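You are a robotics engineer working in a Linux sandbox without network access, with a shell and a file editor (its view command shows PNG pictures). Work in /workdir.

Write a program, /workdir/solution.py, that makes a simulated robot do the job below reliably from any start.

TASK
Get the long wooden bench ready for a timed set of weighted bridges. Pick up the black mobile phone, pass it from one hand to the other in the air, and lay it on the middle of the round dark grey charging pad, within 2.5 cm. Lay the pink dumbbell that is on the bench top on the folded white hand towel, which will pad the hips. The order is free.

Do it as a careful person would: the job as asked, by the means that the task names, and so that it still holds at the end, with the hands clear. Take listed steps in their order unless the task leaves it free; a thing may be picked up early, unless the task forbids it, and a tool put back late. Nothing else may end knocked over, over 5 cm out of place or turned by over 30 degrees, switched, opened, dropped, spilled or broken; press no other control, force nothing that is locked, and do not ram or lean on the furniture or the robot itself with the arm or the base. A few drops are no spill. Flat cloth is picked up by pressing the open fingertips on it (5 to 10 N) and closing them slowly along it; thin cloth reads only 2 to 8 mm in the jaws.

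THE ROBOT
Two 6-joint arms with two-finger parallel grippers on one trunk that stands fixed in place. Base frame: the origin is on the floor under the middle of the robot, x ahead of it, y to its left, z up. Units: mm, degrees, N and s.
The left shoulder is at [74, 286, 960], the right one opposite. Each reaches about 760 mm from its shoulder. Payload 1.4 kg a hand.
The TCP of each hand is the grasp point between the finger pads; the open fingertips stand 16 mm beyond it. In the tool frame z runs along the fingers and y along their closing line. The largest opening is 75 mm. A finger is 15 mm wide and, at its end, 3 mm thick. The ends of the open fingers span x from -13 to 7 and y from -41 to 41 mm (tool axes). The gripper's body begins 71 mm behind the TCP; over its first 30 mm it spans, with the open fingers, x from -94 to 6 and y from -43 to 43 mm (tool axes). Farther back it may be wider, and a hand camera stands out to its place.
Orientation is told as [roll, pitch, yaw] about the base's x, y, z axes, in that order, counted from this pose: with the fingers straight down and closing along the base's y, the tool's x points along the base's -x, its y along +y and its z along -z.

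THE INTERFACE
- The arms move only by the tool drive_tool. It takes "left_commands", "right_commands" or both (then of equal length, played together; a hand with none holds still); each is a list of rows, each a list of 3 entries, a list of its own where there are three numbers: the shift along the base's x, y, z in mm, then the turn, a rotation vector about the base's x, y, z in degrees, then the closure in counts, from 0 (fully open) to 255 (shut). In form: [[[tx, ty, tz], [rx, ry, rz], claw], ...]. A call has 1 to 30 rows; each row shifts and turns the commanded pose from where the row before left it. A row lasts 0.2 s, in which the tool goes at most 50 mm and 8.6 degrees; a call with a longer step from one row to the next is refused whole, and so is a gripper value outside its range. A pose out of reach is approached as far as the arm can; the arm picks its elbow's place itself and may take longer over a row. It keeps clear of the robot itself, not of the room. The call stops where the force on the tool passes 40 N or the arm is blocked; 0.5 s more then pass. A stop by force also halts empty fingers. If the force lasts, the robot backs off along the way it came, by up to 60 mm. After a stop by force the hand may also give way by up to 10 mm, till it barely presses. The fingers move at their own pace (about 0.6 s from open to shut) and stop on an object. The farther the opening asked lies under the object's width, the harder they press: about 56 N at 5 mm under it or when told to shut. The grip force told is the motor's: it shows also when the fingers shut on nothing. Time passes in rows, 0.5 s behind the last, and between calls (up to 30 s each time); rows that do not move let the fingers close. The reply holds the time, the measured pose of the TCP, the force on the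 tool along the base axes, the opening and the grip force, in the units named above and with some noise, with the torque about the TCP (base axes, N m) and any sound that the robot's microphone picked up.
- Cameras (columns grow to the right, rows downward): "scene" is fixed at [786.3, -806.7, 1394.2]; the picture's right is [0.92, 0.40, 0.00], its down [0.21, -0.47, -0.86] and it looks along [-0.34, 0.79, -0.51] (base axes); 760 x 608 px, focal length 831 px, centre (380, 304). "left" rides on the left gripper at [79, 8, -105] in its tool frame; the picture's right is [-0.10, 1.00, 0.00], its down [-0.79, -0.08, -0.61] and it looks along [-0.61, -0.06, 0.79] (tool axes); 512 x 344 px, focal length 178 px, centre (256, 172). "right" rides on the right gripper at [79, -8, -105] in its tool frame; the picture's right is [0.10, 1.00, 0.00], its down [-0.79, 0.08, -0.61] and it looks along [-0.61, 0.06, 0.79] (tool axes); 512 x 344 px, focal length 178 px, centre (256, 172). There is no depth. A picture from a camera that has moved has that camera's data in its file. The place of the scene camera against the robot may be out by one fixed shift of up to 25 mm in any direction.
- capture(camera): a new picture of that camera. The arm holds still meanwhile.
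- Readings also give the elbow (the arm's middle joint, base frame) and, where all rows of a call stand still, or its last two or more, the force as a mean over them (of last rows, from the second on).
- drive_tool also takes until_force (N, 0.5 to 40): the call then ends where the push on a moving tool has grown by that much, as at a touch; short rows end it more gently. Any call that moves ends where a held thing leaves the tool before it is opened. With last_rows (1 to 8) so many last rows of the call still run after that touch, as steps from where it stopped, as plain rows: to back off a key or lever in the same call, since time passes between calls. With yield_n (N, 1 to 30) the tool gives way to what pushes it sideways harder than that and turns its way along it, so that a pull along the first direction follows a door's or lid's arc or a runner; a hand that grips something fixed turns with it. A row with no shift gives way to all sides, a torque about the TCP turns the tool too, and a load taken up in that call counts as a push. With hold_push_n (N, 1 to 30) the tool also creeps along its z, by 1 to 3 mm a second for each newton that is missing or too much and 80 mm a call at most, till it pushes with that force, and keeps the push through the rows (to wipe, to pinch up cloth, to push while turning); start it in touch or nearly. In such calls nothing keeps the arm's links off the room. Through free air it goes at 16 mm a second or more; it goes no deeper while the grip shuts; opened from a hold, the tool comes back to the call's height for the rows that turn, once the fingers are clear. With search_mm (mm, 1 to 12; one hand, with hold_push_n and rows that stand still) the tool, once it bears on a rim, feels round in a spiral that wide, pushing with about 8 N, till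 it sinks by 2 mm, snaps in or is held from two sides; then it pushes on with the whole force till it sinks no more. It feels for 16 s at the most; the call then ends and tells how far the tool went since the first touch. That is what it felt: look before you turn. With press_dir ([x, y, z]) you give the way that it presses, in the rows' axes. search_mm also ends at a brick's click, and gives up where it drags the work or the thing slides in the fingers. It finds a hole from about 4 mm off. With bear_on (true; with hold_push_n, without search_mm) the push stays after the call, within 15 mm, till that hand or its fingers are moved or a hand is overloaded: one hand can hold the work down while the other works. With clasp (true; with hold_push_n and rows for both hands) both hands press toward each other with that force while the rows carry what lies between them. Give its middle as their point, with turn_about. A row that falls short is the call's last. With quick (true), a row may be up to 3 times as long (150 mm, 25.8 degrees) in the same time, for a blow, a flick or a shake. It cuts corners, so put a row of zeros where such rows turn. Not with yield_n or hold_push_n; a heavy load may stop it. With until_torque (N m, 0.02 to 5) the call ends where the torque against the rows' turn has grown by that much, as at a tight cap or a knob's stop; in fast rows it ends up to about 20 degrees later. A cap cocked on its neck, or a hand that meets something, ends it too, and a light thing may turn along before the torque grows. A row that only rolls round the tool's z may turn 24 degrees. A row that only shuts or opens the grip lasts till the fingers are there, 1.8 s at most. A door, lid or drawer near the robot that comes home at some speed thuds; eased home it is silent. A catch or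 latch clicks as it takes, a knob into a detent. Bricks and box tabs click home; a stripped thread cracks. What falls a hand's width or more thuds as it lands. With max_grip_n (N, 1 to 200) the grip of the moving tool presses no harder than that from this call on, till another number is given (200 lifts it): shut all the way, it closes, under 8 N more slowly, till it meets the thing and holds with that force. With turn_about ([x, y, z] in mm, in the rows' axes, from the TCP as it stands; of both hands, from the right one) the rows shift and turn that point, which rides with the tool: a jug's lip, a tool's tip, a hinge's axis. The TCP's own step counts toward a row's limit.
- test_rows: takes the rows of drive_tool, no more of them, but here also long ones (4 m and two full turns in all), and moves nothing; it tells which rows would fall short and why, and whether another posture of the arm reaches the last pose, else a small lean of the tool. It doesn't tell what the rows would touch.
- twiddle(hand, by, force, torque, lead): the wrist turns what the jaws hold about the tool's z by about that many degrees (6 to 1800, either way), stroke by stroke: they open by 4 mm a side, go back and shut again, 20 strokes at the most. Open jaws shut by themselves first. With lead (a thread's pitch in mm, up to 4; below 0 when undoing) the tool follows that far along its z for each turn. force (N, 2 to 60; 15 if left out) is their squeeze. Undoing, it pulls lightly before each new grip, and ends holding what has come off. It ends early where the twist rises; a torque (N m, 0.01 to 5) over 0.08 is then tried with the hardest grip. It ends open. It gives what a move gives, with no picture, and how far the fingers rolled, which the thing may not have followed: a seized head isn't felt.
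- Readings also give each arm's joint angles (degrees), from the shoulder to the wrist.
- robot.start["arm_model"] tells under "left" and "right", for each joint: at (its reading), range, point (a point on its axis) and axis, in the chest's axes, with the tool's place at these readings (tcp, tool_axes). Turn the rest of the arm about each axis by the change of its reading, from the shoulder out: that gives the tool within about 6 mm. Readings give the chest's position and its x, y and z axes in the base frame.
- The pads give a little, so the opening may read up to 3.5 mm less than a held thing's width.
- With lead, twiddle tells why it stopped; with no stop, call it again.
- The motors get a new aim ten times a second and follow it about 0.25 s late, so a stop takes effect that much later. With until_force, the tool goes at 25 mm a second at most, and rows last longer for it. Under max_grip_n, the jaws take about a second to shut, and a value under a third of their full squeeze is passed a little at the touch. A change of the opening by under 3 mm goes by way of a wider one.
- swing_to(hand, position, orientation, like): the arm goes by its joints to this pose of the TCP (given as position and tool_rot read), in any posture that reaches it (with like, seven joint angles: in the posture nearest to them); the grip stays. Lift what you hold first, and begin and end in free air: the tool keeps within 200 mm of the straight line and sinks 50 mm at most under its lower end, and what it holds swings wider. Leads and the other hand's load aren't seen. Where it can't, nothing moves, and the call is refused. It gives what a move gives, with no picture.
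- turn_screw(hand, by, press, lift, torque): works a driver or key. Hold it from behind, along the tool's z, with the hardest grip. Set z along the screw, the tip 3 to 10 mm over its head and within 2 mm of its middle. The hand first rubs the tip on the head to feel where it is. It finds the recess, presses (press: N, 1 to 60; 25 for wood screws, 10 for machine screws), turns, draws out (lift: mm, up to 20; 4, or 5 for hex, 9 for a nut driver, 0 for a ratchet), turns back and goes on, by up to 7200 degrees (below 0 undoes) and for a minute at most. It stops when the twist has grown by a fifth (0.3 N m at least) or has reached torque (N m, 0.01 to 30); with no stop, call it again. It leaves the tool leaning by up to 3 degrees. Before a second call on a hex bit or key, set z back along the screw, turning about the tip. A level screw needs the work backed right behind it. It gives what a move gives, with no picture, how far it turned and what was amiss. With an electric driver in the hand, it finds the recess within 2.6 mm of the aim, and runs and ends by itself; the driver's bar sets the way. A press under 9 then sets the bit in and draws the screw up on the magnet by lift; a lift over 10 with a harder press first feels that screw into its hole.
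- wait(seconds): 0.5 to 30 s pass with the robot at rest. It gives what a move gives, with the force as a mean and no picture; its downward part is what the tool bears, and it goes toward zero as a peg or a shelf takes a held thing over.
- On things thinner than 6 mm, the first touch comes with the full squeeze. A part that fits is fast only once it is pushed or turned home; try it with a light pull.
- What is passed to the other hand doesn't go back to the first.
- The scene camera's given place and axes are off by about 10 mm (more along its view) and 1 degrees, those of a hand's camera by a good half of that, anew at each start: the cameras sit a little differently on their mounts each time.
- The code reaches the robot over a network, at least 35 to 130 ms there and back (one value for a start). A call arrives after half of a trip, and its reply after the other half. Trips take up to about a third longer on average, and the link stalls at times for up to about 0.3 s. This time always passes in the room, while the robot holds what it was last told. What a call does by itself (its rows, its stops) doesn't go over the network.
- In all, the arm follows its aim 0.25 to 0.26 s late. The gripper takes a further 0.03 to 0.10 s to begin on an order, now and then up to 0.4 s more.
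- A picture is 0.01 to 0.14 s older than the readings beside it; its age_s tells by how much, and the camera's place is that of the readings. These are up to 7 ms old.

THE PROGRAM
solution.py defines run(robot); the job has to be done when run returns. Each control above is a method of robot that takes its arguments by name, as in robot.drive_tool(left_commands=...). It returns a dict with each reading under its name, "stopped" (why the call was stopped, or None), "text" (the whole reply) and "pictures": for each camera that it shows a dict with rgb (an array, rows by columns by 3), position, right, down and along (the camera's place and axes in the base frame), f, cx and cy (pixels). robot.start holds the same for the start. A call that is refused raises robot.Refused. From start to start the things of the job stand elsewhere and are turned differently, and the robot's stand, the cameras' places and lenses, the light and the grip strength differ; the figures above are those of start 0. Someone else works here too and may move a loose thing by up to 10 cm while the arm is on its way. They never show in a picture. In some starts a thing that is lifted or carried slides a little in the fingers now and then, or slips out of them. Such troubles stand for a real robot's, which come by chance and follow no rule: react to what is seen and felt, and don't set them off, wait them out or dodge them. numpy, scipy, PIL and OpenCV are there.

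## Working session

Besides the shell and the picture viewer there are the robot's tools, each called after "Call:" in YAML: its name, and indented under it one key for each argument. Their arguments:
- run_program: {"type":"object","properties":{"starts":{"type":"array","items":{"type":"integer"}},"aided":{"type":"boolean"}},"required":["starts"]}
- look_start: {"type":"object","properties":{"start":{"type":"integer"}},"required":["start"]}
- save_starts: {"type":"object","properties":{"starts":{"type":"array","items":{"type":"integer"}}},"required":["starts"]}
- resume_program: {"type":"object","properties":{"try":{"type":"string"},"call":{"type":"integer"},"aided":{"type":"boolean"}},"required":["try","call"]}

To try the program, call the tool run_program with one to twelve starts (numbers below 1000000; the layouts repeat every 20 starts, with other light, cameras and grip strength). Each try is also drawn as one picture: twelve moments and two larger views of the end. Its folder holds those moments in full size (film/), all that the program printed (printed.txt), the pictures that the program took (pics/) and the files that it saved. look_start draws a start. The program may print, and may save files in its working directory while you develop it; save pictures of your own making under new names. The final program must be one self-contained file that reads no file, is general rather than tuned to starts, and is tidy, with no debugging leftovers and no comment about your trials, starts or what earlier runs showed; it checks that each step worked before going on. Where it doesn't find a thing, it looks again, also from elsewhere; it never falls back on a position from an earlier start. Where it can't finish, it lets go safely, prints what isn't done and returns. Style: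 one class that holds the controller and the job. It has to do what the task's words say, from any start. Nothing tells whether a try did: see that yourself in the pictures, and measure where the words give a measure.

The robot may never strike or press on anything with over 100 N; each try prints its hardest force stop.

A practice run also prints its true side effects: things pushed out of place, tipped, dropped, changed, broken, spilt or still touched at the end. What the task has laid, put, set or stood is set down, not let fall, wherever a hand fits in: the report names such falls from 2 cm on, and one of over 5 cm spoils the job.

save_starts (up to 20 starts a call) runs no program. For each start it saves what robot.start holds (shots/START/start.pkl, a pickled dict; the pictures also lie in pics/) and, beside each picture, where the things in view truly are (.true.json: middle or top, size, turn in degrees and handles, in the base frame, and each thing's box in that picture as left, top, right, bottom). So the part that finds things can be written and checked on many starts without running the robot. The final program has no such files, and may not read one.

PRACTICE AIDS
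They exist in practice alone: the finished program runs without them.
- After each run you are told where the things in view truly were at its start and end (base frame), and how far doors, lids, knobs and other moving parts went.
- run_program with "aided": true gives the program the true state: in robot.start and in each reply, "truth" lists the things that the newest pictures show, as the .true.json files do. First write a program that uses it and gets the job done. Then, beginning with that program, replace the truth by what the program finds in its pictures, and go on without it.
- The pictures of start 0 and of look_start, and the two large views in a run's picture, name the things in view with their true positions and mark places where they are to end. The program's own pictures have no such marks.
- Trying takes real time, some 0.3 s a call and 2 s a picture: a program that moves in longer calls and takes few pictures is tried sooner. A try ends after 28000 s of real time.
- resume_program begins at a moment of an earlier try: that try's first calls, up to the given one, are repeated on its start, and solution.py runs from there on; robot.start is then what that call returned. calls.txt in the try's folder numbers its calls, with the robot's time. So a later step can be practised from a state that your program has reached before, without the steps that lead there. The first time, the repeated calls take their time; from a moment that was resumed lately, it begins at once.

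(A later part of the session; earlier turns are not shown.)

Call:
run_program:
  starts: [13,15,16,17,18,19]

```text
start 13: the program ran to its end; ended at 221 s after 126 calls; force stops 0; side effects: none; picture: runs/011_start13/film.png
truly, at the start (base frame, mm): mobile phone middle [315.0, -245.0, 785.0], turned 0.0 degrees; charging pad top [580.0, -30.0, 790.0], turned 0.0 degrees; dumbbell middle [290.0, 49.0, 810.0], turned 110.0 degrees; hand towel middle [510.0, 270.0, 791.0]; phone reset key middle [368.0, -231.0, 790.0], slid to -0.0 (shut 0.0, open 1.0); phone start key middle [368.0, -259.0, 790.0], slid to -0.0 (shut 0.0, open 1.0); left bench drawer middle [453.0, 150.0, 649.0], slid to 0.0 (shut 0.0, open 360.0); timer start key middle [585.0, -212.0, 844.0], slid to -0.0 (shut 0.0, open 2.0); charging pad middle [580.0, -30.0, 785.0], turned 0.0 degrees; timer reset key middle [585.0, -262.0, 844.0], slid to -0.0 (shut 0.0, open 2.0); interval timer middle [595.0, -270.0, 811.0], turned -90.0 degrees; timer dial middle [590.0, -320.0, 855.0], turned to -0.0 degrees (shut -45.0, open 45.0)
truly, at the end (base frame, mm): mobile phone middle [584.0, -33.0, 795.0], turned -11.0 degrees; charging pad top [580.0, -30.0, 790.0], turned 0.0 degrees; dumbbell middle [508.0, 259.0, 823.0], turned 99.0 degrees; hand towel middle [510.0, 270.0, 791.0]; trainer plunger middle [560.0, -480.0, 833.0], slid to -0.0 (shut 0.0, open 15.0); finger press trainer middle [560.0, -480.0, 797.0], turned 0.0 degrees; timer dial middle [590.0, -320.0, 855.0], turned to -0.0 degrees (shut -45.0, open 45.0); middle bench drawer middle [453.0, -380.0, 649.0], slid to 0.0 (shut 0.0, open 360.0); timer reset key middle [585.0, -262.0, 844.0], slid to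 -0.0 (shut 0.0, open 2.0)
truly, parts that move: phone reset key slides from 0 (shut) to 1 (open) mm: -0 at the start, -0 to -0 on the way, -0 at the end; phone start key slides from 0 (shut) to 1 (open) mm: -0 at the start, -0 to -0 on the way, -0 at the end; left bench drawer slides from 0 (shut) to 360 (open) mm: 0 at the start, 0 to 0 on the way, 0 at the end; timer start key slides from 0 (shut) to 2 (open) mm: -0 at the start, -0 to -0 on the way, -0 at the end; timer reset key slides from 0 (shut) to 2 (open) mm: -0 at the start, -0 to -0 on the way, -0 at the end; timer dial turns from -45 (shut) to 45 (open) degrees: -0 at the start, -0 to -0 on the way, -0 at the end; trainer plunger slides from 0 (shut) to 15 (open) mm: -0 at the start, -0 to -0 on the way, -0 at the end; middle bench drawer slides from 0 (shut) to 360 (open) mm: 0 at the start, 0 to 0 on the way, 0 at the end
Trouble: the dumbbell has moved.
Trouble: the right hand was stopped: stopped in row 10 (right hand): the held thing left the tool; the commanded pose is now the measured one.
Done.

start 15: the program ran to its end; ended at 489 s after 276 calls; force stops 0; side effects: none; picture: runs/011_start15/film.png
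truly, at the start (base frame, mm): mobile phone middle [360.0, -171.0, 785.0], turned 0.0 degrees; charging pad top [630.0, -30.0, 790.0], turned 0.0 degrees; dumbbell middle [438.0, -53.0, 810.0], turned -171.0 degrees; hand towel middle [560.0, 270.0, 791.0]; phone reset key middle [413.0, -157.0, 790.0], slid to -0.0 (shut 0.0, open 1.0); phone start key middle [413.0, -185.0, 790.0], slid to -0.0 (shut 0.0, open 1.0); timer start key middle [635.0, -212.0, 844.0], slid to -0.0 (shut 0.0, open 2.0); timer reset key middle [635.0, -262.0, 844.0], slid to -0.0 (shut 0.0, open 2.0); charging pad middle [630.0, -30.0, 785.0], turned 0.0 degrees; timer dial middle [640.0, -320.0, 855.0], turned to -0.0 degrees (shut -45.0, open 45.0); left bench drawer middle [503.0, 150.0, 649.0], slid to 0.0 (shut 0.0, open 360.0); interval timer middle [645.0, -270.0, 811.0], turned -90.0 degrees
truly, at the end (base frame, mm): mobile phone middle [417.0, -190.0, 785.0], turned -114.0 degrees; charging pad top [630.0, -30.0, 790.0], turned 0.0 degrees; dumbbell middle [554.0, 267.0, 823.0], turned -107.0 degrees; hand towel middle [560.0, 270.0, 791.0]; phone start key middle [383.0, -232.0, 790.0], slid to -0.0 (shut 0.0, open 1.0); phone reset key middle [409.0, -244.0, 790.0], slid to -0.0 (shut 0.0, open 1.0); trainer plunger middle [610.0, -480.0, 833.0], slid to -0.0 (shut 0.0, open 15.0); finger press trainer middle [610.0, -480.0, 797.0], turned 0.0 degrees; middle bench drawer middle [503.0, -380.0, 649.0], slid to 0.0 (shut 0.0, open 360.0); timer dial middle [640.0, -320.0, 855.0], turned to -0.0 degrees (shut -45.0, open 45.0)
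truly, parts that move: phone reset key slides from 0 (shut) to 1 (open) mm: -0 at the start, -0 to -0 on the way, -0 at the end; phone start key slides from 0 (shut) to 1 (open) mm: -0 at the start, -0 to -0 on the way, -0 at the end; timer start key slides from 0 (shut) to 2 (open) mm: -0 at the start, -0 to -0 on the way, -0 at the end; timer reset key slides from 0 (shut) to 2 (open) mm: -0 at the start, -0 to -0 on the way, -0 at the end; timer dial turns from -45 (shut) to 45 (open) degrees: -0 at the start, -0 to -0 on the way, -0 at the end; left bench drawer slides from 0 (shut) to 360 (open) mm: 0 at the start, 0 to 0 on the way, 0 at the end; trainer plunger slides from 0 (shut) to 15 (open) mm: -0 at the start, -0 to -0 on the way, -0 at the end; middle bench drawer slides from 0 (shut) to 360 (open) mm: 0 at the start, 0 to 0 on the way, 0 at the end
Trouble: the left hand does not see the phone.
Trouble: the phone has moved.
Trouble while clearing up: row 1 steps farther than a row can; nothing moved.
Trouble while clearing up: row 1 steps farther than a row can; nothing moved.
Trouble while clearing up: row 1 steps farther than a row can; nothing moved.
Trouble while clearing up: row 1 steps farther than a row can; nothing moved.
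Trouble: the phone can't be found.
Trouble: the phone has moved.
Trouble: the phone has moved.
Trouble: the phone has moved.
Trouble: the phone has moved.
Trouble: the phone has moved.
Trouble: the phone has moved.
Not done: the phone is not passed and laid on the pad.

start 16: the program ran to its end; ended at 191 s after 117 calls; force stops 0; side effects: none; picture: runs/011_start16/film.png
truly, at the start (base frame, mm): mobile phone middle [422.0, -222.0, 785.0], turned 0.0 degrees; charging pad top [630.0, -80.0, 790.0], turned 0.0 degrees; dumbbell middle [460.0, -74.0, 810.0], turned -21.0 degrees; hand towel middle [560.0, 220.0, 791.0]; phone reset key middle [475.0, -208.0, 790.0], slid to -0.0 (shut 0.0, open 1.0); phone start key middle [475.0, -236.0, 790.0], slid to -0.0 (shut 0.0, open 1.0); timer start key middle [635.0, -262.0, 844.0], slid to -0.0 (shut 0.0, open 2.0); left bench drawer middle [503.0, 100.0, 649.0], slid to 0.0 (shut 0.0, open 360.0); timer reset key middle [635.0, -312.0, 844.0], slid to -0.0 (shut 0.0, open 2.0); charging pad middle [630.0, -80.0, 785.0], turned 0.0 degrees; interval timer middle [645.0, -320.0, 811.0], turned -90.0 degrees; timer dial middle [640.0, -370.0, 855.0], turned to -0.0 degrees (shut -45.0, open 45.0)
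truly, at the end (base frame, mm): mobile phone middle [631.0, -81.0, 795.0], turned 160.0 degrees; charging pad top [630.0, -80.0, 790.0], turned 0.0 degrees; dumbbell middle [559.0, 238.0, 823.0], turned -76.0 degrees; hand towel middle [560.0, 220.0, 791.0]; trainer plunger middle [610.0, -530.0, 833.0], slid to -0.0 (shut 0.0, open 15.0); finger press trainer middle [610.0, -530.0, 797.0], turned 0.0 degrees; middle bench drawer middle [503.0, -430.0, 649.0], slid to 0.0 (shut 0.0, open 360.0); timer dial middle [640.0, -370.0, 855.0], turned to -0.0 degrees (shut -45.0, open 45.0)
truly, parts that move: phone reset key slides from 0 (shut) to 1 (open) mm: -0 at the start, -0 to -0 on the way, -0 at the end; phone start key slides from 0 (shut) to 1 (open) mm: -0 at the start, -0 to -0 on the way, -0 at the end; timer start key slides from 0 (shut) to 2 (open) mm: -0 at the start, -0 to -0 on the way, -0 at the end; left bench drawer slides from 0 (shut) to 360 (open) mm: 0 at the start, 0 to 0 on the way, 0 at the end; timer reset key slides from 0 (shut) to 2 (open) mm: -0 at the start, -0 to -0 on the way, -0 at the end; timer dial turns from -45 (shut) to 45 (open) degrees: -0 at the start, -0 to -0 on the way, -0 at the end; trainer plunger slides from 0 (shut) to 15 (open) mm: -0 at the start, -0 to -0 on the way, -0 at the end; middle bench drawer slides from 0 (shut) to 360 (open) mm: 0 at the start, 0 to 0 on the way, 0 at the end
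Trouble: the left hand was stopped: stopped in row 12 (left hand): the held thing left the tool; the commanded pose is now the measured one.
Done.

start 17: the program ran to its end; ended at 143 s after 94 calls; force stops 0; side effects: none; picture: runs/011_start17/film.png
truly, at the start (base frame, mm): mobile phone middle [434.0, 235.0, 785.0], turned 45.0 degrees; charging pad top [537.0, 424.0, 790.0], turned 45.0 degrees; dumbbell middle [313.0, 250.0, 810.0], turned -132.0 degrees; hand towel middle [275.0, 587.0, 791.0]; phone reset key middle [461.0, 282.0, 790.0], slid to -0.0 (shut 0.0, open 1.0); phone start key middle [481.0, 262.0, 790.0], slid to -0.0 (shut 0.0, open 1.0); charging pad middle [537.0, 424.0, 785.0], turned 45.0 degrees; left bench drawer middle [320.0, 462.0, 649.0], slid to 0.0 (shut 0.0, open 360.0)
truly, at the end (base frame, mm): mobile phone middle [542.0, 427.0, 795.0], turned -147.0 degrees; charging pad top [537.0, 424.0, 790.0], turned 45.0 degrees; dumbbell middle [293.0, 563.0, 823.0], turned -62.0 degrees; hand towel middle [275.0, 587.0, 791.0]; phone start key middle [490.0, 410.0, 800.0], slid to -0.0 (shut 0.0, open 1.0); phone reset key middle [505.0, 387.0, 800.0], slid to -0.0 (shut 0.0, open 1.0); charging pad middle [537.0, 424.0, 785.0], turned 45.0 degrees
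truly, parts that move: phone reset key slides from 0 (shut) to 1 (open) mm: -0 at the start, -0 to -0 on the way, -0 at the end; phone start key slides from 0 (shut) to 1 (open) mm: -0 at the start, -0 to -0 on the way, -0 at the end; left bench drawer slides from 0 (shut) to 360 (open) mm: 0 at the start, 0 to 0 on the way, 0 at the end; timer start key slides from 0 (shut) to 2 (open) mm: -0 at the start, -0 to -0 on the way, -0 at the end; timer reset key slides from 0 (shut) to 2 (open) mm: -0 at the start, -0 to -0 on the way, -0 at the end; timer dial turns from -45 (shut) to 45 (open) degrees: -0 at the start, -0 to -0 on the way, -0 at the end; middle bench drawer slides from 0 (shut) to 360 (open) mm: 0 at the start, 0 to 0 on the way, 0 at the end
Done.

start 18: the program ran to its end; ended at 293 s after 166 calls; force stops 0; side effects: none; picture: runs/011_start18/film.png
truly, at the start (base frame, mm): mobile phone middle [434.0, -217.0, 785.0], turned 0.0 degrees; charging pad top [630.0, -80.0, 790.0], turned 0.0 degrees; dumbbell middle [328.0, -30.0, 810.0], turned 108.0 degrees; hand towel middle [560.0, 220.0, 791.0]; trainer plunger middle [610.0, -530.0, 833.0], slid to -0.0 (shut 0.0, open 15.0); left bench drawer middle [503.0, 100.0, 649.0], slid to 0.0 (shut 0.0, open 360.0); phone start key middle [487.0, -231.0, 790.0], slid to -0.0 (shut 0.0, open 1.0); finger press trainer middle [610.0, -530.0, 797.0], turned 0.0 degrees; phone reset key middle [487.0, -203.0, 790.0], slid to -0.0 (shut 0.0, open 1.0); timer dial middle [640.0, -370.0, 855.0], turned to -0.0 degrees (shut -45.0, open 45.0); middle bench drawer middle [503.0, -430.0, 649.0], slid to 0.0 (shut 0.0, open 360.0); charging pad middle [630.0, -80.0, 785.0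], turned 0.0 degrees; timer reset key middle [635.0, -312.0, 844.0], slid to -0.0 (shut 0.0, open 2.0)
truly, at the end (base frame, mm): mobile phone middle [513.0, -33.0, 788.0], turned 132.0 degrees; charging pad top [630.0, -80.0, 790.0], turned 0.0 degrees; dumbbell middle [556.0, 234.0, 823.0], turned 178.0 degrees; hand towel middle [556.0, 224.0, 791.0]; trainer plunger middle [610.0, -530.0, 833.0], slid to -0.0 (shut 0.0, open 15.0); finger press trainer middle [610.0, -530.0, 797.0], turned 0.0 degrees; middle bench drawer middle [503.0, -430.0, 649.0], slid to 0.0 (shut 0.0, open 360.0)
truly, parts that move: trainer plunger slides from 0 (shut) to 15 (open) mm: -0 at the start, -0 to -0 on the way, -0 at the end; left bench drawer slides from 0 (shut) to 360 (open) mm: 0 at the start, 0 to 0 on the way, 0 at the end; phone start key slides from 0 (shut) to 1 (open) mm: -0 at the start, -0 to -0 on the way, -0 at the end; phone reset key slides from 0 (shut) to 1 (open) mm: -0 at the start, -0 to -0 on the way, -0 at the end; timer dial turns from -45 (shut) to 45 (open) degrees: -0 at the start, -0 to -0 on the way, -0 at the end; middle bench drawer slides from 0 (shut) to 360 (open) mm: 0 at the start, 0 to 0 on the way, 0 at the end; timer reset key slides from 0 (shut) to 2 (open) mm: -0 at the start, -0 to -0 on the way, -0 at the end; timer start key slides from 0 (shut) to 2 (open) mm: -0 at the start, -0 to -0 on the way, -0 at the end
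Trouble: the right hand was stopped: stopped in row 11 (right hand): the held thing left the tool; the commanded pose is now the measured one.
Trouble: no hand can get at the phone.
Trouble: no hand can get at the phone.
Trouble: no hand can get at the phone.
Trouble: no hand can get at the phone.
Trouble: no hand can get at the phone.
Trouble: no hand can get at the phone.
Trouble: no hand can get at the phone.
Not done: the phone is not passed and laid on the pad.

start 19: the program ran to its end; ended at 159 s after 95 calls; force stops 0; side effects: none; picture: runs/011_start19/film.png
truly, at the start (base frame, mm): mobile phone middle [324.0, -176.0, 785.0], turned 0.0 degrees; charging pad top [580.0, -80.0, 790.0], turned 0.0 degrees; dumbbell middle [369.0, -59.0, 810.0], turned -5.0 degrees; hand towel middle [510.0, 220.0, 791.0]; phone reset key middle [377.0, -162.0, 790.0], slid to -0.0 (shut 0.0, open 1.0); phone start key middle [377.0, -190.0, 790.0], slid to -0.0 (shut 0.0, open 1.0); left bench drawer middle [453.0, 100.0, 649.0], slid to 0.0 (shut 0.0, open 360.0); charging pad middle [580.0, -80.0, 785.0], turned 0.0 degrees; timer start key middle [585.0, -262.0, 844.0], slid to -0.0 (shut 0.0, open 2.0); timer reset key middle [585.0, -312.0, 844.0], slid to -0.0 (shut 0.0, open 2.0)
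truly, at the end (base frame, mm): mobile phone middle [582.0, -84.0, 795.0], turned -33.0 degrees; charging pad top [580.0, -80.0, 790.0], turned 0.0 degrees; dumbbell middle [481.0, 217.0, 823.0], turned -71.0 degrees; hand towel middle [510.0, 220.0, 791.0]; trainer plunger middle [560.0, -530.0, 833.0], slid to -0.0 (shut 0.0, open 15.0); finger press trainer middle [560.0, -530.0, 797.0], turned 0.0 degrees; timer dial middle [590.0, -370.0, 855.0], turned to -0.0 degrees (shut -45.0, open 45.0); middle bench drawer middle [453.0, -430.0, 649.0], slid to 0.0 (shut 0.0, open 360.0); timer reset key middle [585.0, -312.0, 844.0], slid to -0.0 (shut 0.0, open 2.0); interval timer middle [595.0, -320.0, 811.0], turned -90.0 degrees; timer start key middle [585.0, -262.0, 844.0], slid to -0.0 (shut 0.0, open 2.0)
truly, parts that move: phone reset key slides from 0 (shut) to 1 (open) mm: -0 at the start, -0 to -0 on the way, -0 at the end; phone start key slides from 0 (shut) to 1 (open) mm: -0 at the start, -0 to -0 on the way, -0 at the end; left bench drawer slides from 0 (shut) to 360 (open) mm: 0 at the start, 0 to 0 on the way, 0 at the end; timer start key slides from 0 (shut) to 2 (open) mm: -0 at the start, -0 to -0 on the way, -0 at the end; timer reset key slides from 0 (shut) to 2 (open) mm: -0 at the start, -0 to -0 on the way, -0 at the end; trainer plunger slides from 0 (shut) to 15 (open) mm: -0 at the start, -0 to -0 on the way, -0 at the end; timer dial turns from -45 (shut) to 45 (open) degrees: -0 at the start, -0 to -0 on the way, -0 at the end; middle bench drawer slides from 0 (shut) to 360 (open) mm: 0 at the start, 0 to 0 on the way, 0 at the end
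Done.
```

```bash
cd /workdir/runs/011_start15; grep -v "^given\|^mount" log.txt | awk '/plan phone/{c++} c>=1' | grep -n "" | sed -n '14,95p' | cut -c1-200
```

```text
14:found #12 phone [ 353. -186.  785.   -0.]
15:plan phone 8.7 left [48.   0.  13.7  0.  25.   0. ]
16:  112.9 l [-0.  3.  3.  0. -1.  1.] at [ 343.9 -181.3  871.8] [  -0.   25. -179.] F [ 4. -9.  1.] w 74.6 0.0 
17:seen #13 l phone [ 352.5 -180.7  787.2   -3.9    1.7    1.9] tool in it [-11.2  -6.   84.1  -4.6  26.4 177.5] 
18:  114.9 l [-26.   3. -30.  -4.   1.   1.] at [ 319.8 -176.   843.9] [   4.   24. -177.] F [ 2. -7.  0.] w 74.6 0.0 
19:  115.8 l [-2. -2. -2. -1.  1. -0.] at [ 317.2 -177.   842. ] [   4.   23. -176.] F [ 0.  2. -2.] w 74.6 0.1 
20:seen #14 l phone [ 352.5 -178.4  785.1   -4.3    3.3    1.6] tool in it [-38.4  -1.7  54.8  -0.6  26.4 179.9] 
21:  117.2 l [-11.  -0. -24.  -1.   1.  -0.] at [ 306.9 -180.1  823.7] [   6.   22. -176.] F [ 0. -2.  0.] w 74.6 0.1 
22:  118.2 l [-1.  3. -5.  1.  0. -0.] at [ 306.2 -179.4  821.8] [   5.   22. -176.] F [ 1. -3.  2.] w 74.6 0.0 
23:  119.1 l [ 0.  2. -3.  1.  0. -0.] at [ 305.6 -176.2  819.9] [   4.   22. -176.] F [-0. -1.  0.] w 74.6 0.1 
24:seen #15 l phone [ 353.  -176.6  784.    -4.3    3.     1.7] tool in it [-49.2  -0.7  33.4  -0.2  24.7 179.9] 
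25:  120.6 l [  0.  -1. -20.  -0.  -0.   0.] at [ 306.5 -180.6  809.5] [   6.   22. -176.] F [ 1. -6.  2.] w 74.9 0.3 
26:  121.5 l [-1.  4. -9.  1.  0.  0.] at [ 307.1 -179.6  808.2] [   5.   23. -176.] F [-1.  2.  5.] w 74.9 0.3 
27:  122.4 l [-1.  3. -8.  0.  1.  0.] at [ 307.6 -179.4  807.5] [   5.   23. -176.] F [-1.  0.  8.] w 74.9 0.4 
28:seen #16 l phone [ 354.6 -174.9  781.4   -4.3    3.1    1.8] tool in it [ -48.4   -4.7   23.2    0.5   26.  -179.9] 
29:  123.7 l [1. 5. 7. 0. 1. 0.] at [ 307.7 -178.9  807.8] [   5.   23. -176.] F [-2.  2.  5.] w 74.4 0.1 
30:  124.6 l [1. 5. 7. 1. 1. 1.] at [ 308.3 -178.3  808.9] [   5.   22. -176.] F [ 1. -6.  2.] w 74.4 0.1 
31:  125.5 l [-0.  4.  6.  1. -0.  1.] at [ 303.7 -165.5  802.4] [   3.   20. -177.] F [ 1. -6.  0.] w 74.5 0.7 
32:seen #17 l phone [ 356.2 -170.   783.9   -4.3    2.9   -0.2] tool in it [ -53.4    3.1   16.1   -1.7   23.1 -178.3] 
33:  126.8 l [ 6. -2. 14. -2. -2. -2.] at [ 307.  -162.3  807.5] [   3.   20. -178.] F [ 2. -8. -1.] w 74.5 0.2 
34:  127.7 l [ 3. -5.  9. -1. -2. -0.] at [ 309.6 -163.6  815. ] [   4.   22. -178.] F [ 0. -5. -1.] w 74.6 0.1 
35:  128.6 l [ 0. -4.  2. -1. -1. -0.] at [ 310.4 -167.6  816.7] [   5.   22. -178.] F [  2. -10.  -2.] w 74.6 0.0 
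36:seen #18 l phone [ 356.1 -169.8  785.6   -4.4    2.3   -2. ] tool in it [ -46.9   -1.6   29.2    0.3   24.5 -178.3] 
37:  129.8 l [ -2.   0. -15.   0.  -1.  -2.] at [ 310.3 -168.3  806.3] [   5.   23. -179.] F [ 2. -8. -1.] w 74.6 0.0 
38:  130.7 l [-2.  1. -5.  1.  0. -0.] at [ 309.  -167.2  804.5] [   5.   23. -180.] F [ 1. -3.  0.] w 74.6 0.1 
39:  131.8 l [-0.  0. -3.  0.  0. -0.] at [ 307.8 -167.1  803.4] [  5.  23. 180.] F [-2. 10.  2.] w 74.6 0.0 
40:seen #19 l phone [ 354.4 -170.4  783.8   -4.3    2.5   -2.2] tool in it [-47.5   0.3  17.5  -0.1  25.2 179.8] 
41:  133.0 l [ 0.  1. 13. -0.  0.  0.] at [ 307.4 -163.3  804.6] [  4.  22. 179.] F [-0. -2. -2.] w 74.6 0.1 
42:  133.9 l [ 0. -3. 12. -1. -0.  0.] at [ 308.6 -166.5  815.7] [  4.  22. 180.] F [-0.  2. -3.] w 74.6 0.0 
43:seen #20 l phone [ 355.  -170.8  785.3   -4.6    2.7   -2. ] tool in it [-47.9   0.5  28.4  -0.5  25.2 179.6] 
44:  135.2 l [ -1.  -2. -15.  -0.   0.   0.] at [ 310.4 -171.6  817. ] [   6.   23. -179.] F [-1. -3.  1.] w 74.6 0.0 
45:  136.3 l [ -3.   4. -16.   1.   1.  -0.] at [ 309.1 -171.4  809.4] [   6.   23. -180.] F [ 0. -2.  4.] w 74.9 0.3 
46:  137.1 l [-1.  3. -8.  1.  0. -0.] at [ 309.9 -170.6  808.4] [   6.   23. -180.] F [-2.  9.  5.] w 74.7 0.0 
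47:seen #21 l phone [ 355.5 -169.7  782.5   -4.4    2.8   -2. ] tool in it [ -46.8   -4.3   23.4    1.    26.  -179.5] 
48:  138.5 l [-1.  5.  7.  1.  1. -0.] at [ 309.5 -170.6  808.9] [  5.  23. 180.] F [ 1. -3.  0.] w 74.6 0.0 
49:  139.3 l [-0.  5.  7.  1.  1.  0.] at [ 305.1 -161.6  804.1] [  3.  21. 179.] F [ 0. -4. -0.] w 74.7 0.1 
50:  140.2 l [ 4. -4. 11. -1. -1.  0.] at [ 305.6 -160.7  805.1] [  3.  21. 179.] F [-1.  1. -2.] w 74.7 0.3 
51:seen #22 l phone [ 356.9 -167.8  784.5   -4.4    1.8   -2.3] tool in it [-52.1   3.6  19.2  -1.5  22.8 179.8] 
52:  141.4 l [ 4. -3. 12. -2. -2. -0.] at [ 309.1 -162.6  818.4] [   5.   22. -180.] F [ 2. -6. -2.] w 74.7 0.1 
53:  142.3 l [ 1. -1. -2. -0. -1. -0.] at [ 310.  -162.7  817.3] [  5.  23. 180.] F [  2. -10.  -2.] w 74.7 0.0 
54:seen #23 l phone [ 356.8 -169.3  785.7   -4.3    2.6   -2.5] tool in it [ -48.4    2.3   29.6    0.1   25.4 -179.7] 
55:  143.7 l [ -0.  -3. -16.   0.   0.  -0.] at [ 310.9 -167.6  813.8] [   6.   23. -180.] F [-0.  2.  2.] w 74.7 0.2 
56:  144.6 l [ -1.   1. -12.   1.   1.  -0.] at [ 310.2 -165.1  800.2] [  4.  22. 180.] F [-1.  2.  1.] w 74.7 0.0 
57:seen #24 l phone [ 356.7 -168.2  783.8   -4.2    2.5   -2.5] tool in it [ -47.2   -0.    14.4   -0.2   25.1 -179.8] 
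58:  146.2 l [0. 0. 0. 0. 0. 0.] at [ 310.4 -164.9  800.2] [  4.  22. 180.] F [-1.  3.  2.] w 66.5 50.6 
59:  147.7 l [ 4. -6. 14. -2. -1.  0.] at [ 310.3 -165.   801.8] [  4.  22. 180.] F [-2.  4. -2.] w 66.5 51.4 
60:  150.4 l [ 0.  0. 72.  0.  0.  0.] at [ 310.4 -163.7  860.9] [  3.  22. 179.] F [-2.  0. -4.] w 66.5 50.9 
61:seen #25 l phone [ 356.7 -166.7  844.    -3.1    3.3   -2.6] tool in it [ -47.3    0.2   14.2   -0.3   25.2 -179.9] 
62:meeting 0.4 [456.3 -38.  860. ] 72.0 [-54.    0.    9.5   0.  -39.    0. ]
63:  152.7 l [ 0.  0. 13.  0.  0.  0.] at [ 311.4 -165.   875.2] [  3.  22. 179.] F [-0.  0. -4.] w 66.5 50.7 
64:  154.8 l [110.  99.  -1.   2.   1. 158.] at [ 331.7 -156.6  887.8] [   6.   22. -152.] F [-1.  2. -2.] w 66.5 50.9  left hand out of reach, approached as far as the arm can: row 7 (row 7: joint 4 
65:  155.7 l [50. 72. -0. -1.  1. 96.] at [ 335.4 -165.3  889.1] [   9.   21. -150.] F [-2.  7. -2.] w 66.5 51.7  left hand out of reach, approached as far as the arm can: row 1 (row 1: joint 4 at its
66:seen #26 l phone [ 378.  -147.   872.1   -8.6    3.7   26. ] tool in it [ -47.3    0.2   14.2   -0.3   25.3 -179.9] 
67:gap 23.270521893385038
68:  161.0 r [225. 284. -25.  15.  -6. 199.] at [ 434.7 -357.5  965.9] [  1. -26.  83.] F [-4.  2. -3.] w 75.1 0.1  right hand out of reach, approached as far as the arm can: row 21 (row 21: joint 4 a
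69:  161.8 r [ -4. 125.  -7.  -1.   7.  53.] at [ 436.2 -354.5  964.5] [  1. -26.  85.] F [-2.  2. -1.] w 75.1 0.1  right hand out of reach, approached as far as the arm can: row 1 (row 1: joint 4 at 
70:seen #27 r phone [ 394.3 -166.1  875.9   -9.3   15.4  105.9] tool in it [-209.3    5.7   35.6   18.5  -35.9  -31.7] 
71:  167.2 r [ -52.  190.  -43.   12.  -28. -113.] at [ 389.7 -238.6  937.7] [ -4. -41.  23.] F [4. 0. 1.] w 75.1 0.1  right hand out of reach, approached as far as the arm can: row 18 (row 18: the ar
72:  168.1 r [-19.  70. -16.   4. -10. -42.] at [ 389.7 -238.5  937.6] [ -4. -41.  23.] F [3. 1. 2.] w 75.1 0.0  right hand out of reach, approached as far as the arm can: row 1 (row 1: the arm would 
73:  169.1 r [-24. 144. -32.   5. -20. -92.] at [ 389.6 -238.5  937.6] [ -4. -41.  23.] F [3. 0. 1.] w 75.1 0.0  right hand out of reach, approached as far as the arm can: row 2 (row 2: the arm would 
74:  170.2 r [-24. 144. -32.   5. -20. -92.] at [ 389.6 -238.5  937.6] [ -4. -41.  23.] F [ 3. -1.  0.] w 75.1 0.0  right hand out of reach, approached as far as the arm can: row 2 (row 2: the arm wou
75:seen #28 r phone [485.4 -83.6 875.4 -51.4   4.3  50.2] tool in it [-184.5  -53.7   10.2   42.8   -9.7  -50.6] 
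76:## Trouble: the phone has moved.
77:  172.5 r [0. 0. 0. 0. 0. 0.] at [ 389.5 -238.5  937.5] [ -4. -41.  23.] F [ 3. -0.  1.] w 75.1 0.2 
78:  175.8 r [-149. -262.   48.    9.   27.  -70.] at [ 239.7 -499.2  985.9] [ -0. -11. -47.] F [-1.  2. -2.] w 75.1 0.0 
79:  177.8 l [ 42.  72. -15.  10.   1.  -0.] at [372.2 -78.9 863.3] [  -5.   25. -156.] F [ 2. -9. -1.] w 66.5 50.7 
80:seen #29 l phone [414.2 -57.  849.2   4.5   0.   26.3] tool in it [ -47.3    0.1   14.1   -0.4   25.4 -180. ] 
81:  180.2 l [  7. -15. -42.  -4.  -2.  -0.] at [380.4 -93.2 833.1] [   0.   26. -153.] F [-2.  5.  0.] w 66.5 51.0 
82:  181.3 l [ -2.  -1. -12.   0.   1.  -0.] at [380.3 -94.9 823.8] [   0.   26. -154.] F [-3.  7.  1.] w 66.5 51.3 
83:  182.1 l [ 0.  0. -5.  0.  0.  0.] at [379.8 -96.1 818.9] [   0.   26. -154.] F [ 1. -5. -1.] w 66.5 51.2 
84:  183.0 l [ 0.  0. -5.  0.  0.  0.] at [380.7 -94.5 813.7] [   0.   26. -154.] F [-0. -1.  1.] w 66.5 50.6 
85:  183.9 l [ 0.  0. -5.  0.  0.  0.] at [380.3 -95.3 809.2] [   0.   26. -154.] F [-2.  1.  1.] w 66.5 50.3 
86:  184.7 l [ 0.  0. -5.  0.  0.  0.] at [379.7 -94.6 803.6] [   0.   26. -154.] F [-3.  9.  1.] w 66.5 50.7 
87:  185.6 l [ 0.  0. -5.  0.  0.  0.] at [380.7 -94.7 799.1] [   0.   26. -154.] F [-1.  0.  0.] w 66.5 51.2 
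88:  186.4 l [ 0.  0. -5.  0.  0.  0.] at [381.  -95.  798.3] [   1.   26. -153.] F [ 2. -4.  1.] w 66.5 50.6 
89:  187.3 l [ 0.  0. -5.  0.  0.  0.] at [380.8 -95.2 797.9] [   1.   26. -153.] F [-2.  2.  4.] w 66.5 51.0 
90:## Trouble while clearing up: row 1 steps farther than a row can; nothing moved.
91:  188.5 r [0. 0. 0. 0. 0. 0.] at [ 239.9 -499.7  986.2] [ -0. -11. -47.] F [-1.  2. -1.] w 75.1 0.1 
92:  190.7 l [ 0.  0. 76.  0.  0.  0.] at [379.1 -90.4 846.8] [  -2.   26. -155.] F [-0. -0. -3.] w 66.5 51.2 
93:  191.8 l [-0. -3. 27. -2. -0.  0.] at [379.4 -93.9 875.7] [  -0.   26. -154.] F [-3.  6. -3.] w 66.5 50.4 
94:seen #30 l phone [421.7 -73.3 858.1  -0.    3.9  26.2] tool in it [-48.2   0.2  14.4  -0.2  29.4 179.9] 
95:  194.5 l [ -1.  -0. -54.   2.  -4.  -0.] at [379.4 -97.5 835.7] [   2.   28. -153.] F [-1.  5.  0.] w 66.5 50.8 
```

View /workdir/runs/011_start15/film.png

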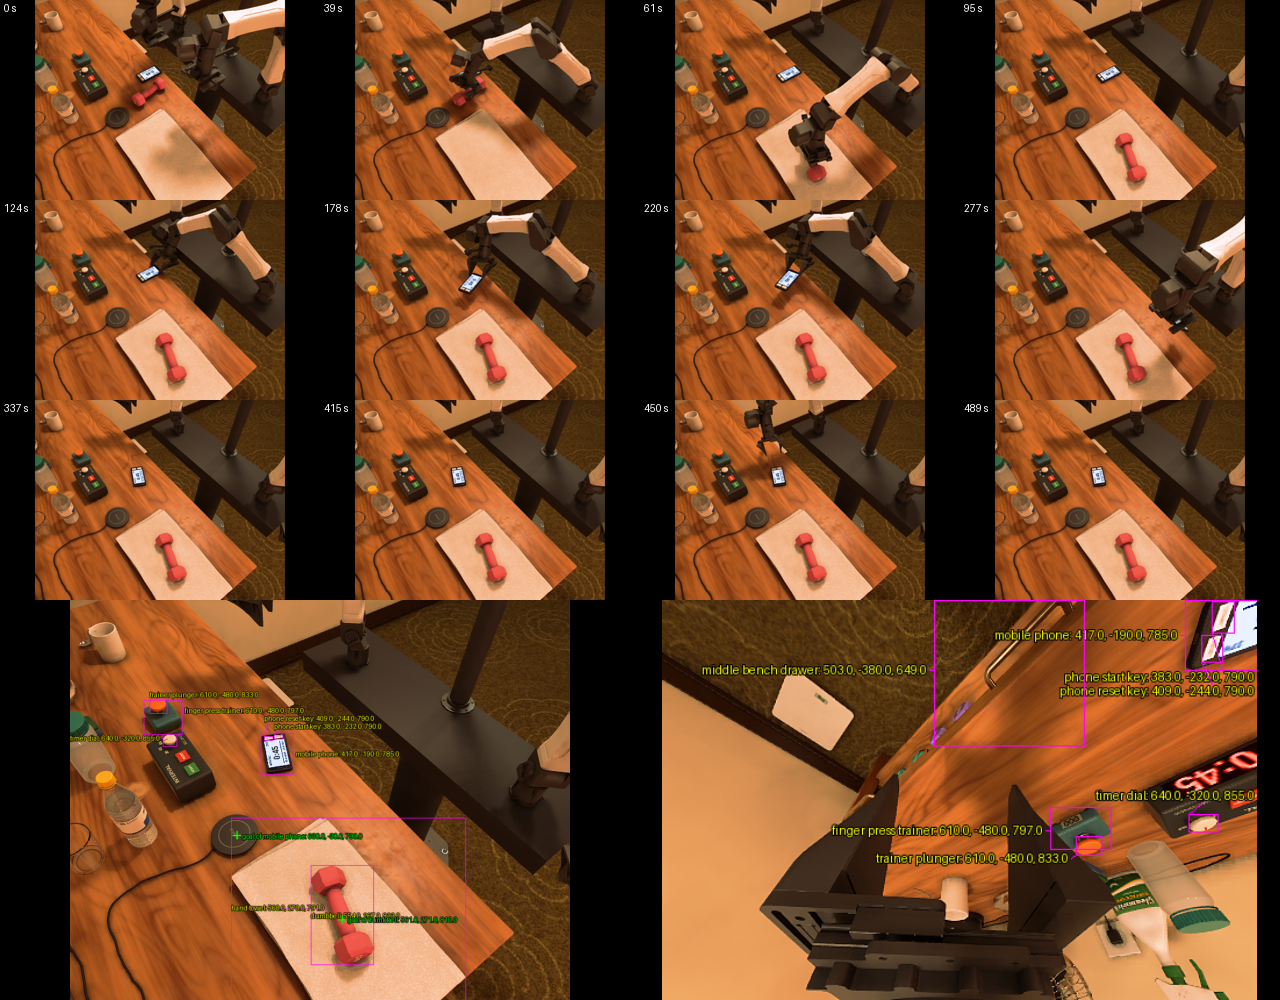

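```bash
cd /workdir/runs/011_start15; grep -v "^given\|^mount" log.txt | awk '/plan phone/{c++} c>=1' | grep -n "" | sed -n '1,13p' | cut -c1-330; echo ...; grep -v "^given\|^mount" log.txt | awk "/can't be found/{c++} c>=1" | grep -v "0. 0. 0. 0. 0. 0" | sed -n '1,44p' | cut -c1-210
```

```text
1:plan phone 8.4 left [48.   0.  13.7  0.  25.   0. ]
2:  84.5 l [ 188. -568.  -99.   14.   11. -196.] at [487.1 180.4 927.3] [  1.   9. -85.] F [-5.  2. -1.] w 74.6 0.2  left hand out of reach, approached as far as the arm can: row 21 (row 21: joint 4 at its end (1 is at the shoulder); short by 10.0 mm and 2.0 degrees)
3:  86.4 l [ -87. -120.  -16.    1.   -5.  -32.] at [395.4  62.7 903.3] [   4.   12. -117.] F [ 7. -4.  0.] w 74.6 0.0 
4:seen #9 left phone None 
5:## Trouble: the left hand does not see the phone.
6:  87.7 l [0. 0. 0. 0. 0. 0.] at [395.   63.  902.8] [   4.   12. -117.] F [ 3. -2. -0.] w 74.6 0.1 
7:  93.6 l [-154.  438.   82.  -11.  -11.  165.] at [242.8 499.3 989.8] [  1. -10.  47.] F [3. 3. 2.] w 74.6 0.0 
8:  94.7 r [0. 0. 0. 0. 0. 0.] at [ 240.6 -500.8  984.1] [ -0. -10. -48.] F [ 1. -1.  0.] w 75.1 0.0 
9:found #10 phone [ 353. -186.  785.   -0.] dumbbell [554. 258. 830.  72.] pad [628. -45. 785.   3.] towel [558. 263. 791.  -0.]
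10:plan phone 8.4 left [48.   0.  13.7  0.  25.   0. ]
11:  108.3 l [ 177. -587. -100.   14.   11. -200.] at [416.8 -87.1 894.9] [   1.   20. -152.] F [-7. 11. -1.] w 74.6 0.1 
12:  110.0 l [-74. -98. -13.   1.  -4. -26.] at [ 344.2 -183.4  873.7] [   0.   24. -179.] F [-4. 12. -1.] w 74.6 0.1 
13:seen #11 l phone [ 352.1 -180.1  785.7   -2.9    1.5    1.7] tool in it [-10.2  -7.4  87.5  -3.   25.8 177.7] 
...
## Trouble: the phone can't be found.
  309.1 r [-119.  -61.   -2.    0.    0.  -24.] at [ 241.5 -501.8  983.6] [  0. -10. -48.] F [ 4. -4.  3.] w 75.1 0.1 
  316.0 l [ 185. -509. -103.  -35.   19.   28.] at [423.3  -1.6 870.8] [ 1. 28. 77.] F [ 8. -3. -4.] w 66.4 50.4 
  317.5 l [-28. -53.  -8.  -3.   1.   2.] at [396.  -53.8 862.6] [ 1. 31. 79.] F [ 5. -2. -1.] w 66.4 50.3 
seen #44 l phone [ 386.1  -99.3  832.6   -1.7   16.9 -101.6] tool in it [-53.3   0.2  15.2  -0.7  47.6 179.3] 
  320.4 l [  1.  -2. -40. -17.   2.  -1.] at [396.8 -60.8 832.7] [-3. 48. 76.] F [-0. -1. -1.] w 66.4 50.6 
  321.5 l [  1.   5. -11.   1.   1.  -0.] at [395.1 -55.5 819.5] [-0. 48. 78.] F [-5.  1. -0.] w 66.4 50.8 
  322.5 l [ 0.  0. -5.  0.  0.  0.] at [395.9 -55.9 818.8] [-0. 48. 78.] F [-2. -0. -0.] w 66.4 50.2 
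  323.4 l [ 0.  0. -5.  0.  0.  0.] at [395.9 -55.9 818.3] [-0. 48. 78.] F [-5.  3.  5.] w 66.4 51.0 
  324.2 l [ 0.  0. -5.  0.  0.  0.] at [395.8 -55.7 817.8] [-0. 48. 78.] F [-6.  3.  8.] w 66.4 50.4 
  326.0 l [ 30. -60. -60.  20. -29.  -4.] at [ 423.2 -142.1  819.9] [-29.  31.  52.] F [-1.  9. 15.] w 66.5 51.0 
  330.1 l [ 0.  0. 89.  0.  0.  0.] at [ 421.9 -117.6  828.7] [-23.  20.  59.] F [-1. -0. -3.] w 75.0 0.1 
  332.0 l [ 0.  0. 61.  0.  0.  0.] at [ 423.5 -117.8  890. ] [-23.  20.  59.] F [ 1. -1. -2.] w 75.0 0.1 
  337.1 l [-183.  618.   95.   38.    0.  -13.] at [246.6 499.8 995.6] [ -1. -10.  48.] F [3. 3. 2.] w 75.0 0.1 
found #45 phone [ 409. -200.  785. -114.] dumbbell [553. 264. 830.  72.] pad [626. -40. 785.   3.] towel [557. 269. 791.  -0.]
plan phone 0.2 right [-50.    0.   12.8   0.  -32.    0. ]
  347.3 r [ 131.  219. -107.    3.  -19.  114.] at [ 371.1 -284.4  878. ] [  0. -32.  65.] F [ 0. -1.  0.] w 75.1 0.1 
seen #46 r phone [ 425.2 -191.4  795.     5.6    1.2 -111. ] tool in it [104.5  -8.8  86.4   6.5 -30.2 173. ] 
found #47 phone [ 409. -200.  785. -114.]
plan phone 0.6 right [-50.    0.   12.8   0.  -32.    0. ]
  350.0 r [22.  9. -2.  0. -0.  4.] at [ 393.6 -275.7  875.1] [ -0. -32.  69.] F [-4.  0. -1.] w 75.1 0.1 
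seen #48 r phone [ 426.4 -189.3  791.3    5.5    1.5 -111. ] tool in it [ 90.2   8.6  85.6   6.2 -30.7 176.8] 
  352.2 r [  5.  29. -33.  -1.  -5.  -0.] at [ 401.1 -244.8  846.5] [ -7. -34.  73.] F [ 1. -1.  1.] w 75.1 0.1 
  353.1 r [-2. -2. -4. -1.  0. -1.] at [ 398.3 -246.   842. ] [ -6. -33.  73.] F [ 0. -1.  1.] w 75.1 0.0 
seen #49 r phone [ 427.4 -175.7  795.    -6.5   -1.9   68.9] tool in it [-74.4  -3.8  49.3   1.2 -31.6  -0.3] 
## Trouble: the phone has moved.
  358.2 r [ 0.  0. 68.  0.  0.  0.] at [ 394.1 -245.5  901.6] [ -5. -33.  72.] F [ 0. -1. -3.] w 75.1 0.1 
  362.9 r [-153. -255.   83.    0.   19. -118.] at [ 243.  -500.2  990.3] [ -1. -10. -47.] F [-1.  2. -2.] w 75.1 0.0 
found #50 phone [ 425. -191.  785. -114.] dumbbell [570. 272. 830.  72.] pad [643. -31. 785.   3.] towel [573. 278. 791.  -0.]
plan phone 0.6 right [-50.    0.   12.8   0.  -32.    0. ]
  373.5 r [ 146.  227. -114.    3.  -18.  114.] at [ 387.5 -276.9  876.8] [  0. -32.  65.] F [-1. -0.  0.] w 75.1 0.1 
seen #51 r phone [ 425.7 -189.9  793.     5.5    1.3 -111.1] tool in it [ 92.9   3.9  86.    6.2 -29.6 173.1] 
found #52 phone [ 425. -191.  785. -114.]
plan phone 0.6 right [-50.    0.   12.8   0.  -32.    0. ]
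  376.4 r [ 6.  3. -1.  0. -0.  4.] at [ 393.6 -272.8  876.5] [ -0. -32.  70.] F [ 0. -2. -0.] w 75.1 0.0 
seen #53 r phone [ 426.6 -189.1  792.2    6.     1.7 -111.2] tool in it [ 87.5   8.5  86.4   6.7 -30.6 177.1] 
  378.9 r [  5.  27. -34.  -1.  -6.  -1.] at [ 401.1 -244.8  843.8] [ -7. -34.  73.] F [ 1. -1.  1.] w 75.1 0.1 
seen #54 r phone [ 427.9 -175.3  794.9   -6.4   -1.9   68.9] tool in it [-72.8  -5.7  51.    0.5 -31.9   0.1] 
## Trouble: the phone has moved.
  384.0 r [ 0.  0. 66.  0.  0.  0.] at [ 397.4 -244.8  902.3] [ -6. -33.  72.] F [ 0. -1. -3.] w 75.1 0.1 
  388.7 r [-157. -256.   83.    0.   20. -118.] at [ 242.5 -500.1  991. ] [ -1. -10. -47.] F [-2.  2. -3.] w 75.1 0.0 
found #55 phone [ 426. -190.  785. -114.] dumbbell [570. 274. 830.  72.] pad [643. -29. 785.   2.] towel [574. 279. 791.  -0.]
plan phone 0.6 right [-50.    0.   12.8   0.  -32.    0. ]
  399.7 r [ 147.  228. -115.    4.  -18.  113.] at [ 387.8 -275.1  875.5] [  0. -32.  65.] F [-0. -1. -1.] w 75.1 0.1 
```

```bash
cd /workdir/runs/011_start18; grep -v "^given\|^mount" log.txt | awk '/left the tool/{c++} c>=1' | grep -v "0. 0. 0. 0. 0. 0" | grep -n "" | grep -v " at \[" | sed -n '1,42p' | cut -c1-200; grep -B16 -m1 "no hand" log.txt | cut -c1-200
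```

```text
2:## Trouble: the right hand was stopped: stopped in row 11 (right hand): the held thing left the tool; the commanded pose is now the measured one.
5:found #15 phone [ 419. -234.  785.   -1.] dumbbell [555. 219. 830.  -3.] pad [627. -96. 785.  -7.] towel [556. 207. 791.  -1.]
6:plan phone 2.3 right [-50.    0.   12.8   0.  -32.    0. ]
8:seen #16 r phone [ 418.1 -231.1  763.2   -2.2    5.3   -0.7] tool in it [-99.5 -10.4 105.4   2.6 -36.8  -1.1] 
9:found #17 phone [ 419. -234.  785.   -1.]
10:plan phone 2.2 right [-50.    0.   12.8   0.  -32.    0. ]
12:seen #18 r phone [ 417.2 -231.6  764.6   -2.7    5.4   -0.7] tool in it [-99.6  -4.4 104.5   3.8 -37.3  -2.1] 
15:seen #19 r phone [ 422.5 -230.1  769.1   -2.1    5.1   -0.7] tool in it [-65.5  -1.3  48.2  -0.9 -32.1   0. ] 
18:seen #20 r phone [ 424.4 -227.9  769.6   -1.8    5.1   -0.6] tool in it [-50.4  -1.7  29.5  -0.2 -32.1   0.3] 
21:seen #21 r phone [ 425.7 -227.1  769.5   -1.8    5.1   -0.5] tool in it [-50.9  -1.4  13.5   0.2 -32.   -0.4] 
24:seen #22 r phone [ 418.3 -230.   845.3   -2.     6.7    0.3] tool in it [-51.    0.2  13.5   0.1 -32.   -1. ] 
25:meeting 0.3 [ 483.7 -107.8  860. ] 96.00000000000001 [-54.    0.    9.2   0.  -42.    0. ]
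28:seen #23 r phone [ 488.7 -110.8  867.6    1.5   -0.6   95.4] tool in it [-50.3   0.1  13.3   0.3 -32.3  -1.2] 
29:gap 26.018659512004017
31:seen #24 l phone [ 483.1 -102.5  866.8    2.4   -2.2   96. ] tool in it [ 90.1  -4.6  89.4   1.6 -43.4 178.7] 
34:seen #25 l phone [ 487.3 -102.1  866.7    2.2   -2.3   96.2] tool in it [  65.2    2.8   48.2   -0.2  -42.2 -179.8] 
38:seen #26 l phone [ 490.  -101.8  867.3    1.8   -2.1   96.1] tool in it [  54.1    2.8   22.8   -0.9  -41.4 -179.2] 
42:seen #27 l phone [ 492.  -101.6  867.4    1.8   -2.1   96.5] tool in it [ 54.7   2.2  22.8  -0.3 -41.8 179.7] 
46:seen #28 l phone [ 491.6 -100.7  866.8    1.8   -2.3   96.4] tool in it [  53.9    0.1   26.1   -0.1  -42.1 -179.8] 
50:seen #29 l phone [ 492.3 -100.7  867.1    1.9   -2.2   96.3] tool in it [ 53.9   0.7   6.3   0.1 -41.8 179.8] 
52:seen #30 l phone [490.4 -99.7 866.1   2.2  -2.5  96.6] tool in it [ 54.1  -0.5   6.1   0.2 -41.8 179.4] 
57:seen #31 l phone [596.8 -76.8 877.5  -0.2  -0.9 150.2] tool in it [ 54.1  -0.    6.1   0.4 -41.9 179.7] 
58:seen #31 l pad [631.2 -72.1 765.9  -4.2   5.1 -40.9] tool in it [-86.  -44.5 108.3   5.3 -46.7   7.2] (0.98, 1.0)
62:seen #32 l phone [600.5 -61.5 837.9  -0.9  -8.8 172.1] tool in it [ 54.1  -0.2   6.    0.4 -41.9 179.5] 
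63:seen #32 l pad [620.7 -60.4 751.   -0.9   8.5 -15.7] tool in it [-85.4 -15.   89.3   1.2 -41.6   6.6] (0.95, 1.0)
68:seen #33 l phone [605.6 -65.4 870.    1.   -5.5 174.5] tool in it [ 54.1  -0.4   6.    0.4 -42.  179.4] 
69:seen #33 l pad [632.5 -70.2 769.8  -4.2   5.  -40.8] tool in it [-76.8 -51.9 101.5  -0.2 -43.   34.9] (0.99, 1.0)
73:seen #34 l phone [610.1 -68.1 884.4   1.8  -4.  173.2] tool in it [ 54.1  -0.2   6.1   0.4 -41.9 179.5] 
74:seen #34 l pad [644.9 -75.2 793.   -3.6   2.3 -25.9] tool in it [-89.2 -32.   95.8   1.4 -41.3  18. ] (0.95, 1.0)
77:seen #35 l phone [619.2 -65.2 887.6   3.   -3.3 167.1] tool in it [ 54.1   0.    6.3   0.4 -41.8 179.7] 
78:seen #35 l pad [631.9 -71.5 770.4  -1.2   7.  -12.2] tool in it [-82.3   1.9 117.5  -1.9 -45.5   0.5] (0.98, 1.0)
82:seen #36 l phone [613.6 -64.6 877.1   1.6  -5.3 169.7] tool in it [ 54.1  -0.1   6.2   0.4 -41.9 179.5] 
83:seen #36 l pad [633.6 -73.7 771.3  -1.1   6.8 -10.8] tool in it [-88.1   3.  107.4  -0.3 -43.4   0.5] (0.99, 1.0)
86:seen #37 l phone [611.6 -63.1 868.4   1.3  -6.2 170.3] tool in it [ 54.1  -0.3   6.1   0.4 -42.  179.4] 
87:seen #37 l pad [631.4 -71.9 766.2  -0.7   7.6  -9.1] tool in it [-88.5   5.2 103.3  -0.3 -43.4  -0.7] (0.99, 1.0)
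90:seen #38 l phone [617.4 -65.5 864.6   1.8  -5.2 170.7] tool in it [ 54.1  -0.4   5.9   0.3 -42.  179.5] 
91:seen #38 l pad [634.3 -72.2 770.9  -0.9   6.6  -7.9] tool in it [-82.5   4.7  95.7  -0.7 -43.4  -1.2] (0.99, 1.0)
102:found #39 phone [507. -46. 785. 131.] dumbbell [554. 221. 830.  -3.] pad [626. -94. 785.  -4.] towel [552. 211. 791.  -2.]
103:## Trouble: no hand can get at the phone.
104:found #40 phone [507. -46. 785. 131.] dumbbell [554. 221. 830.  -3.] pad [627. -94. 785.  -2.] towel [552. 211. 791.  -2.]
105:## Trouble: no hand can get at the phone.
106:found #41 phone [507. -46. 785. 131.] dumbbell [554. 221. 830.  -3.] pad [626. -94. 785.  -2.] towel [552. 211. 791.  -2.]
  204.7 l [ 23. -10. -55.   1.   1.   2.] at [562.3 -55.5 881.5] [ -2. -37.  -9.] F [ 2. -0. -0.] w 66.6 51.5  left hand out of reach, approached as far as the arm can: row 2 (row 2: the arm is stretc
  205.8 l [ 20.  -9. -56.   1.   2.   1.] at [564.9 -56.3 875.4] [ -2. -37.  -8.] F [-5.  4. -1.] w 66.6 52.3  left hand out of reach, approached as far as the arm can: row 2 (row 2: the arm is stretc
seen #38 l phone [617.4 -65.5 864.6   1.8  -5.2 170.7] tool in it [ 54.1  -0.4   5.9   0.3 -42.  179.5] 
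seen #38 l pad [634.3 -72.2 770.9  -0.9   6.6  -7.9] tool in it [-82.5   4.7  95.7  -0.7 -43.4  -1.2] (0.99, 1.0)
  207.7 l [ 15.  -8. -73.   1.   1.   1.] at [566.6 -57.3 853.2] [ -1. -36.  -8.] F [-4.  3. -0.] w 66.6 51.2  left hand out of reach, approached as far as the arm can: row 4 (row 4: the arm is stretc
  208.9 l [ 13.  -7. -51.   1.   1.   1.] at [563.9 -54.4 821.5] [  0. -34.  -9.] F [ 4. -3. -5.] w 66.6 51.9  left hand out of reach, approached as far as the arm can: row 3 (row 3: the arm is stretc
  210.2 l [ 16. -10. -19.  -1.  -1.   1.] at [576.6 -63.  839.8] [ -2. -38.  -7.] F [-4.  4.  1.] w 66.6 51.8  left hand out of reach, approached as far as the arm can: row 3 (row 3: the arm is stretc
  211.4 l [ 0.  0. -3.  0.  0.  0.] at [566.6 -54.2 804.6] [  0. -34.  -9.] F [ 2. -2. -5.] w 66.6 52.2 
  212.3 l [ 0.  0. -3.  0.  0.  0.] at [568.6 -55.9 807.9] [  0. -35.  -8.] F [ 6. -6. -2.] w 66.6 51.6 
  213.1 l [ 0.  0. -3.  0.  0.  0.] at [571.1 -57.9 814.1] [ -1. -36.  -8.] F [ 1. -1. -2.] w 66.6 51.8 
  214.8 l [-60.  60.   0. -14. -14. -38.] at [522.1  -6.2 836.4] [-13. -58. -38.] F [ 4. -3. -1.] w 66.6 51.9 
  216.0 l [0. 0. 0. 0. 0. 0.] at [515.3  -2.5 827.9] [-14. -56. -37.] F [-5.  2.  1.] w 74.9 0.0 
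  218.2 l [ 0.  0. 52.  0.  0.  0.] at [516.8  -1.9 872.2] [-14. -56. -37.] F [-1. -0. -2.] w 74.9 0.0 
  219.3 l [ 0.  0. 18.  0.  0.  0.] at [517.4  -3.1 889. ] [-14. -56. -37.] F [ 4. -2. -3.] w 74.9 0.1 
  223.7 l [-277.  504.   96.    6.   43.   92.] at [243.7 499.5 992.1] [  0. -10.  48.] F [ 0. -1. -2.] w 74.9 0.1 
found #39 phone [507. -46. 785. 131.] dumbbell [554. 221. 830.  -3.] pad [626. -94. 785.  -4.] towel [552. 211. 791.  -2.]
## Trouble: no hand can get at the phone.
```

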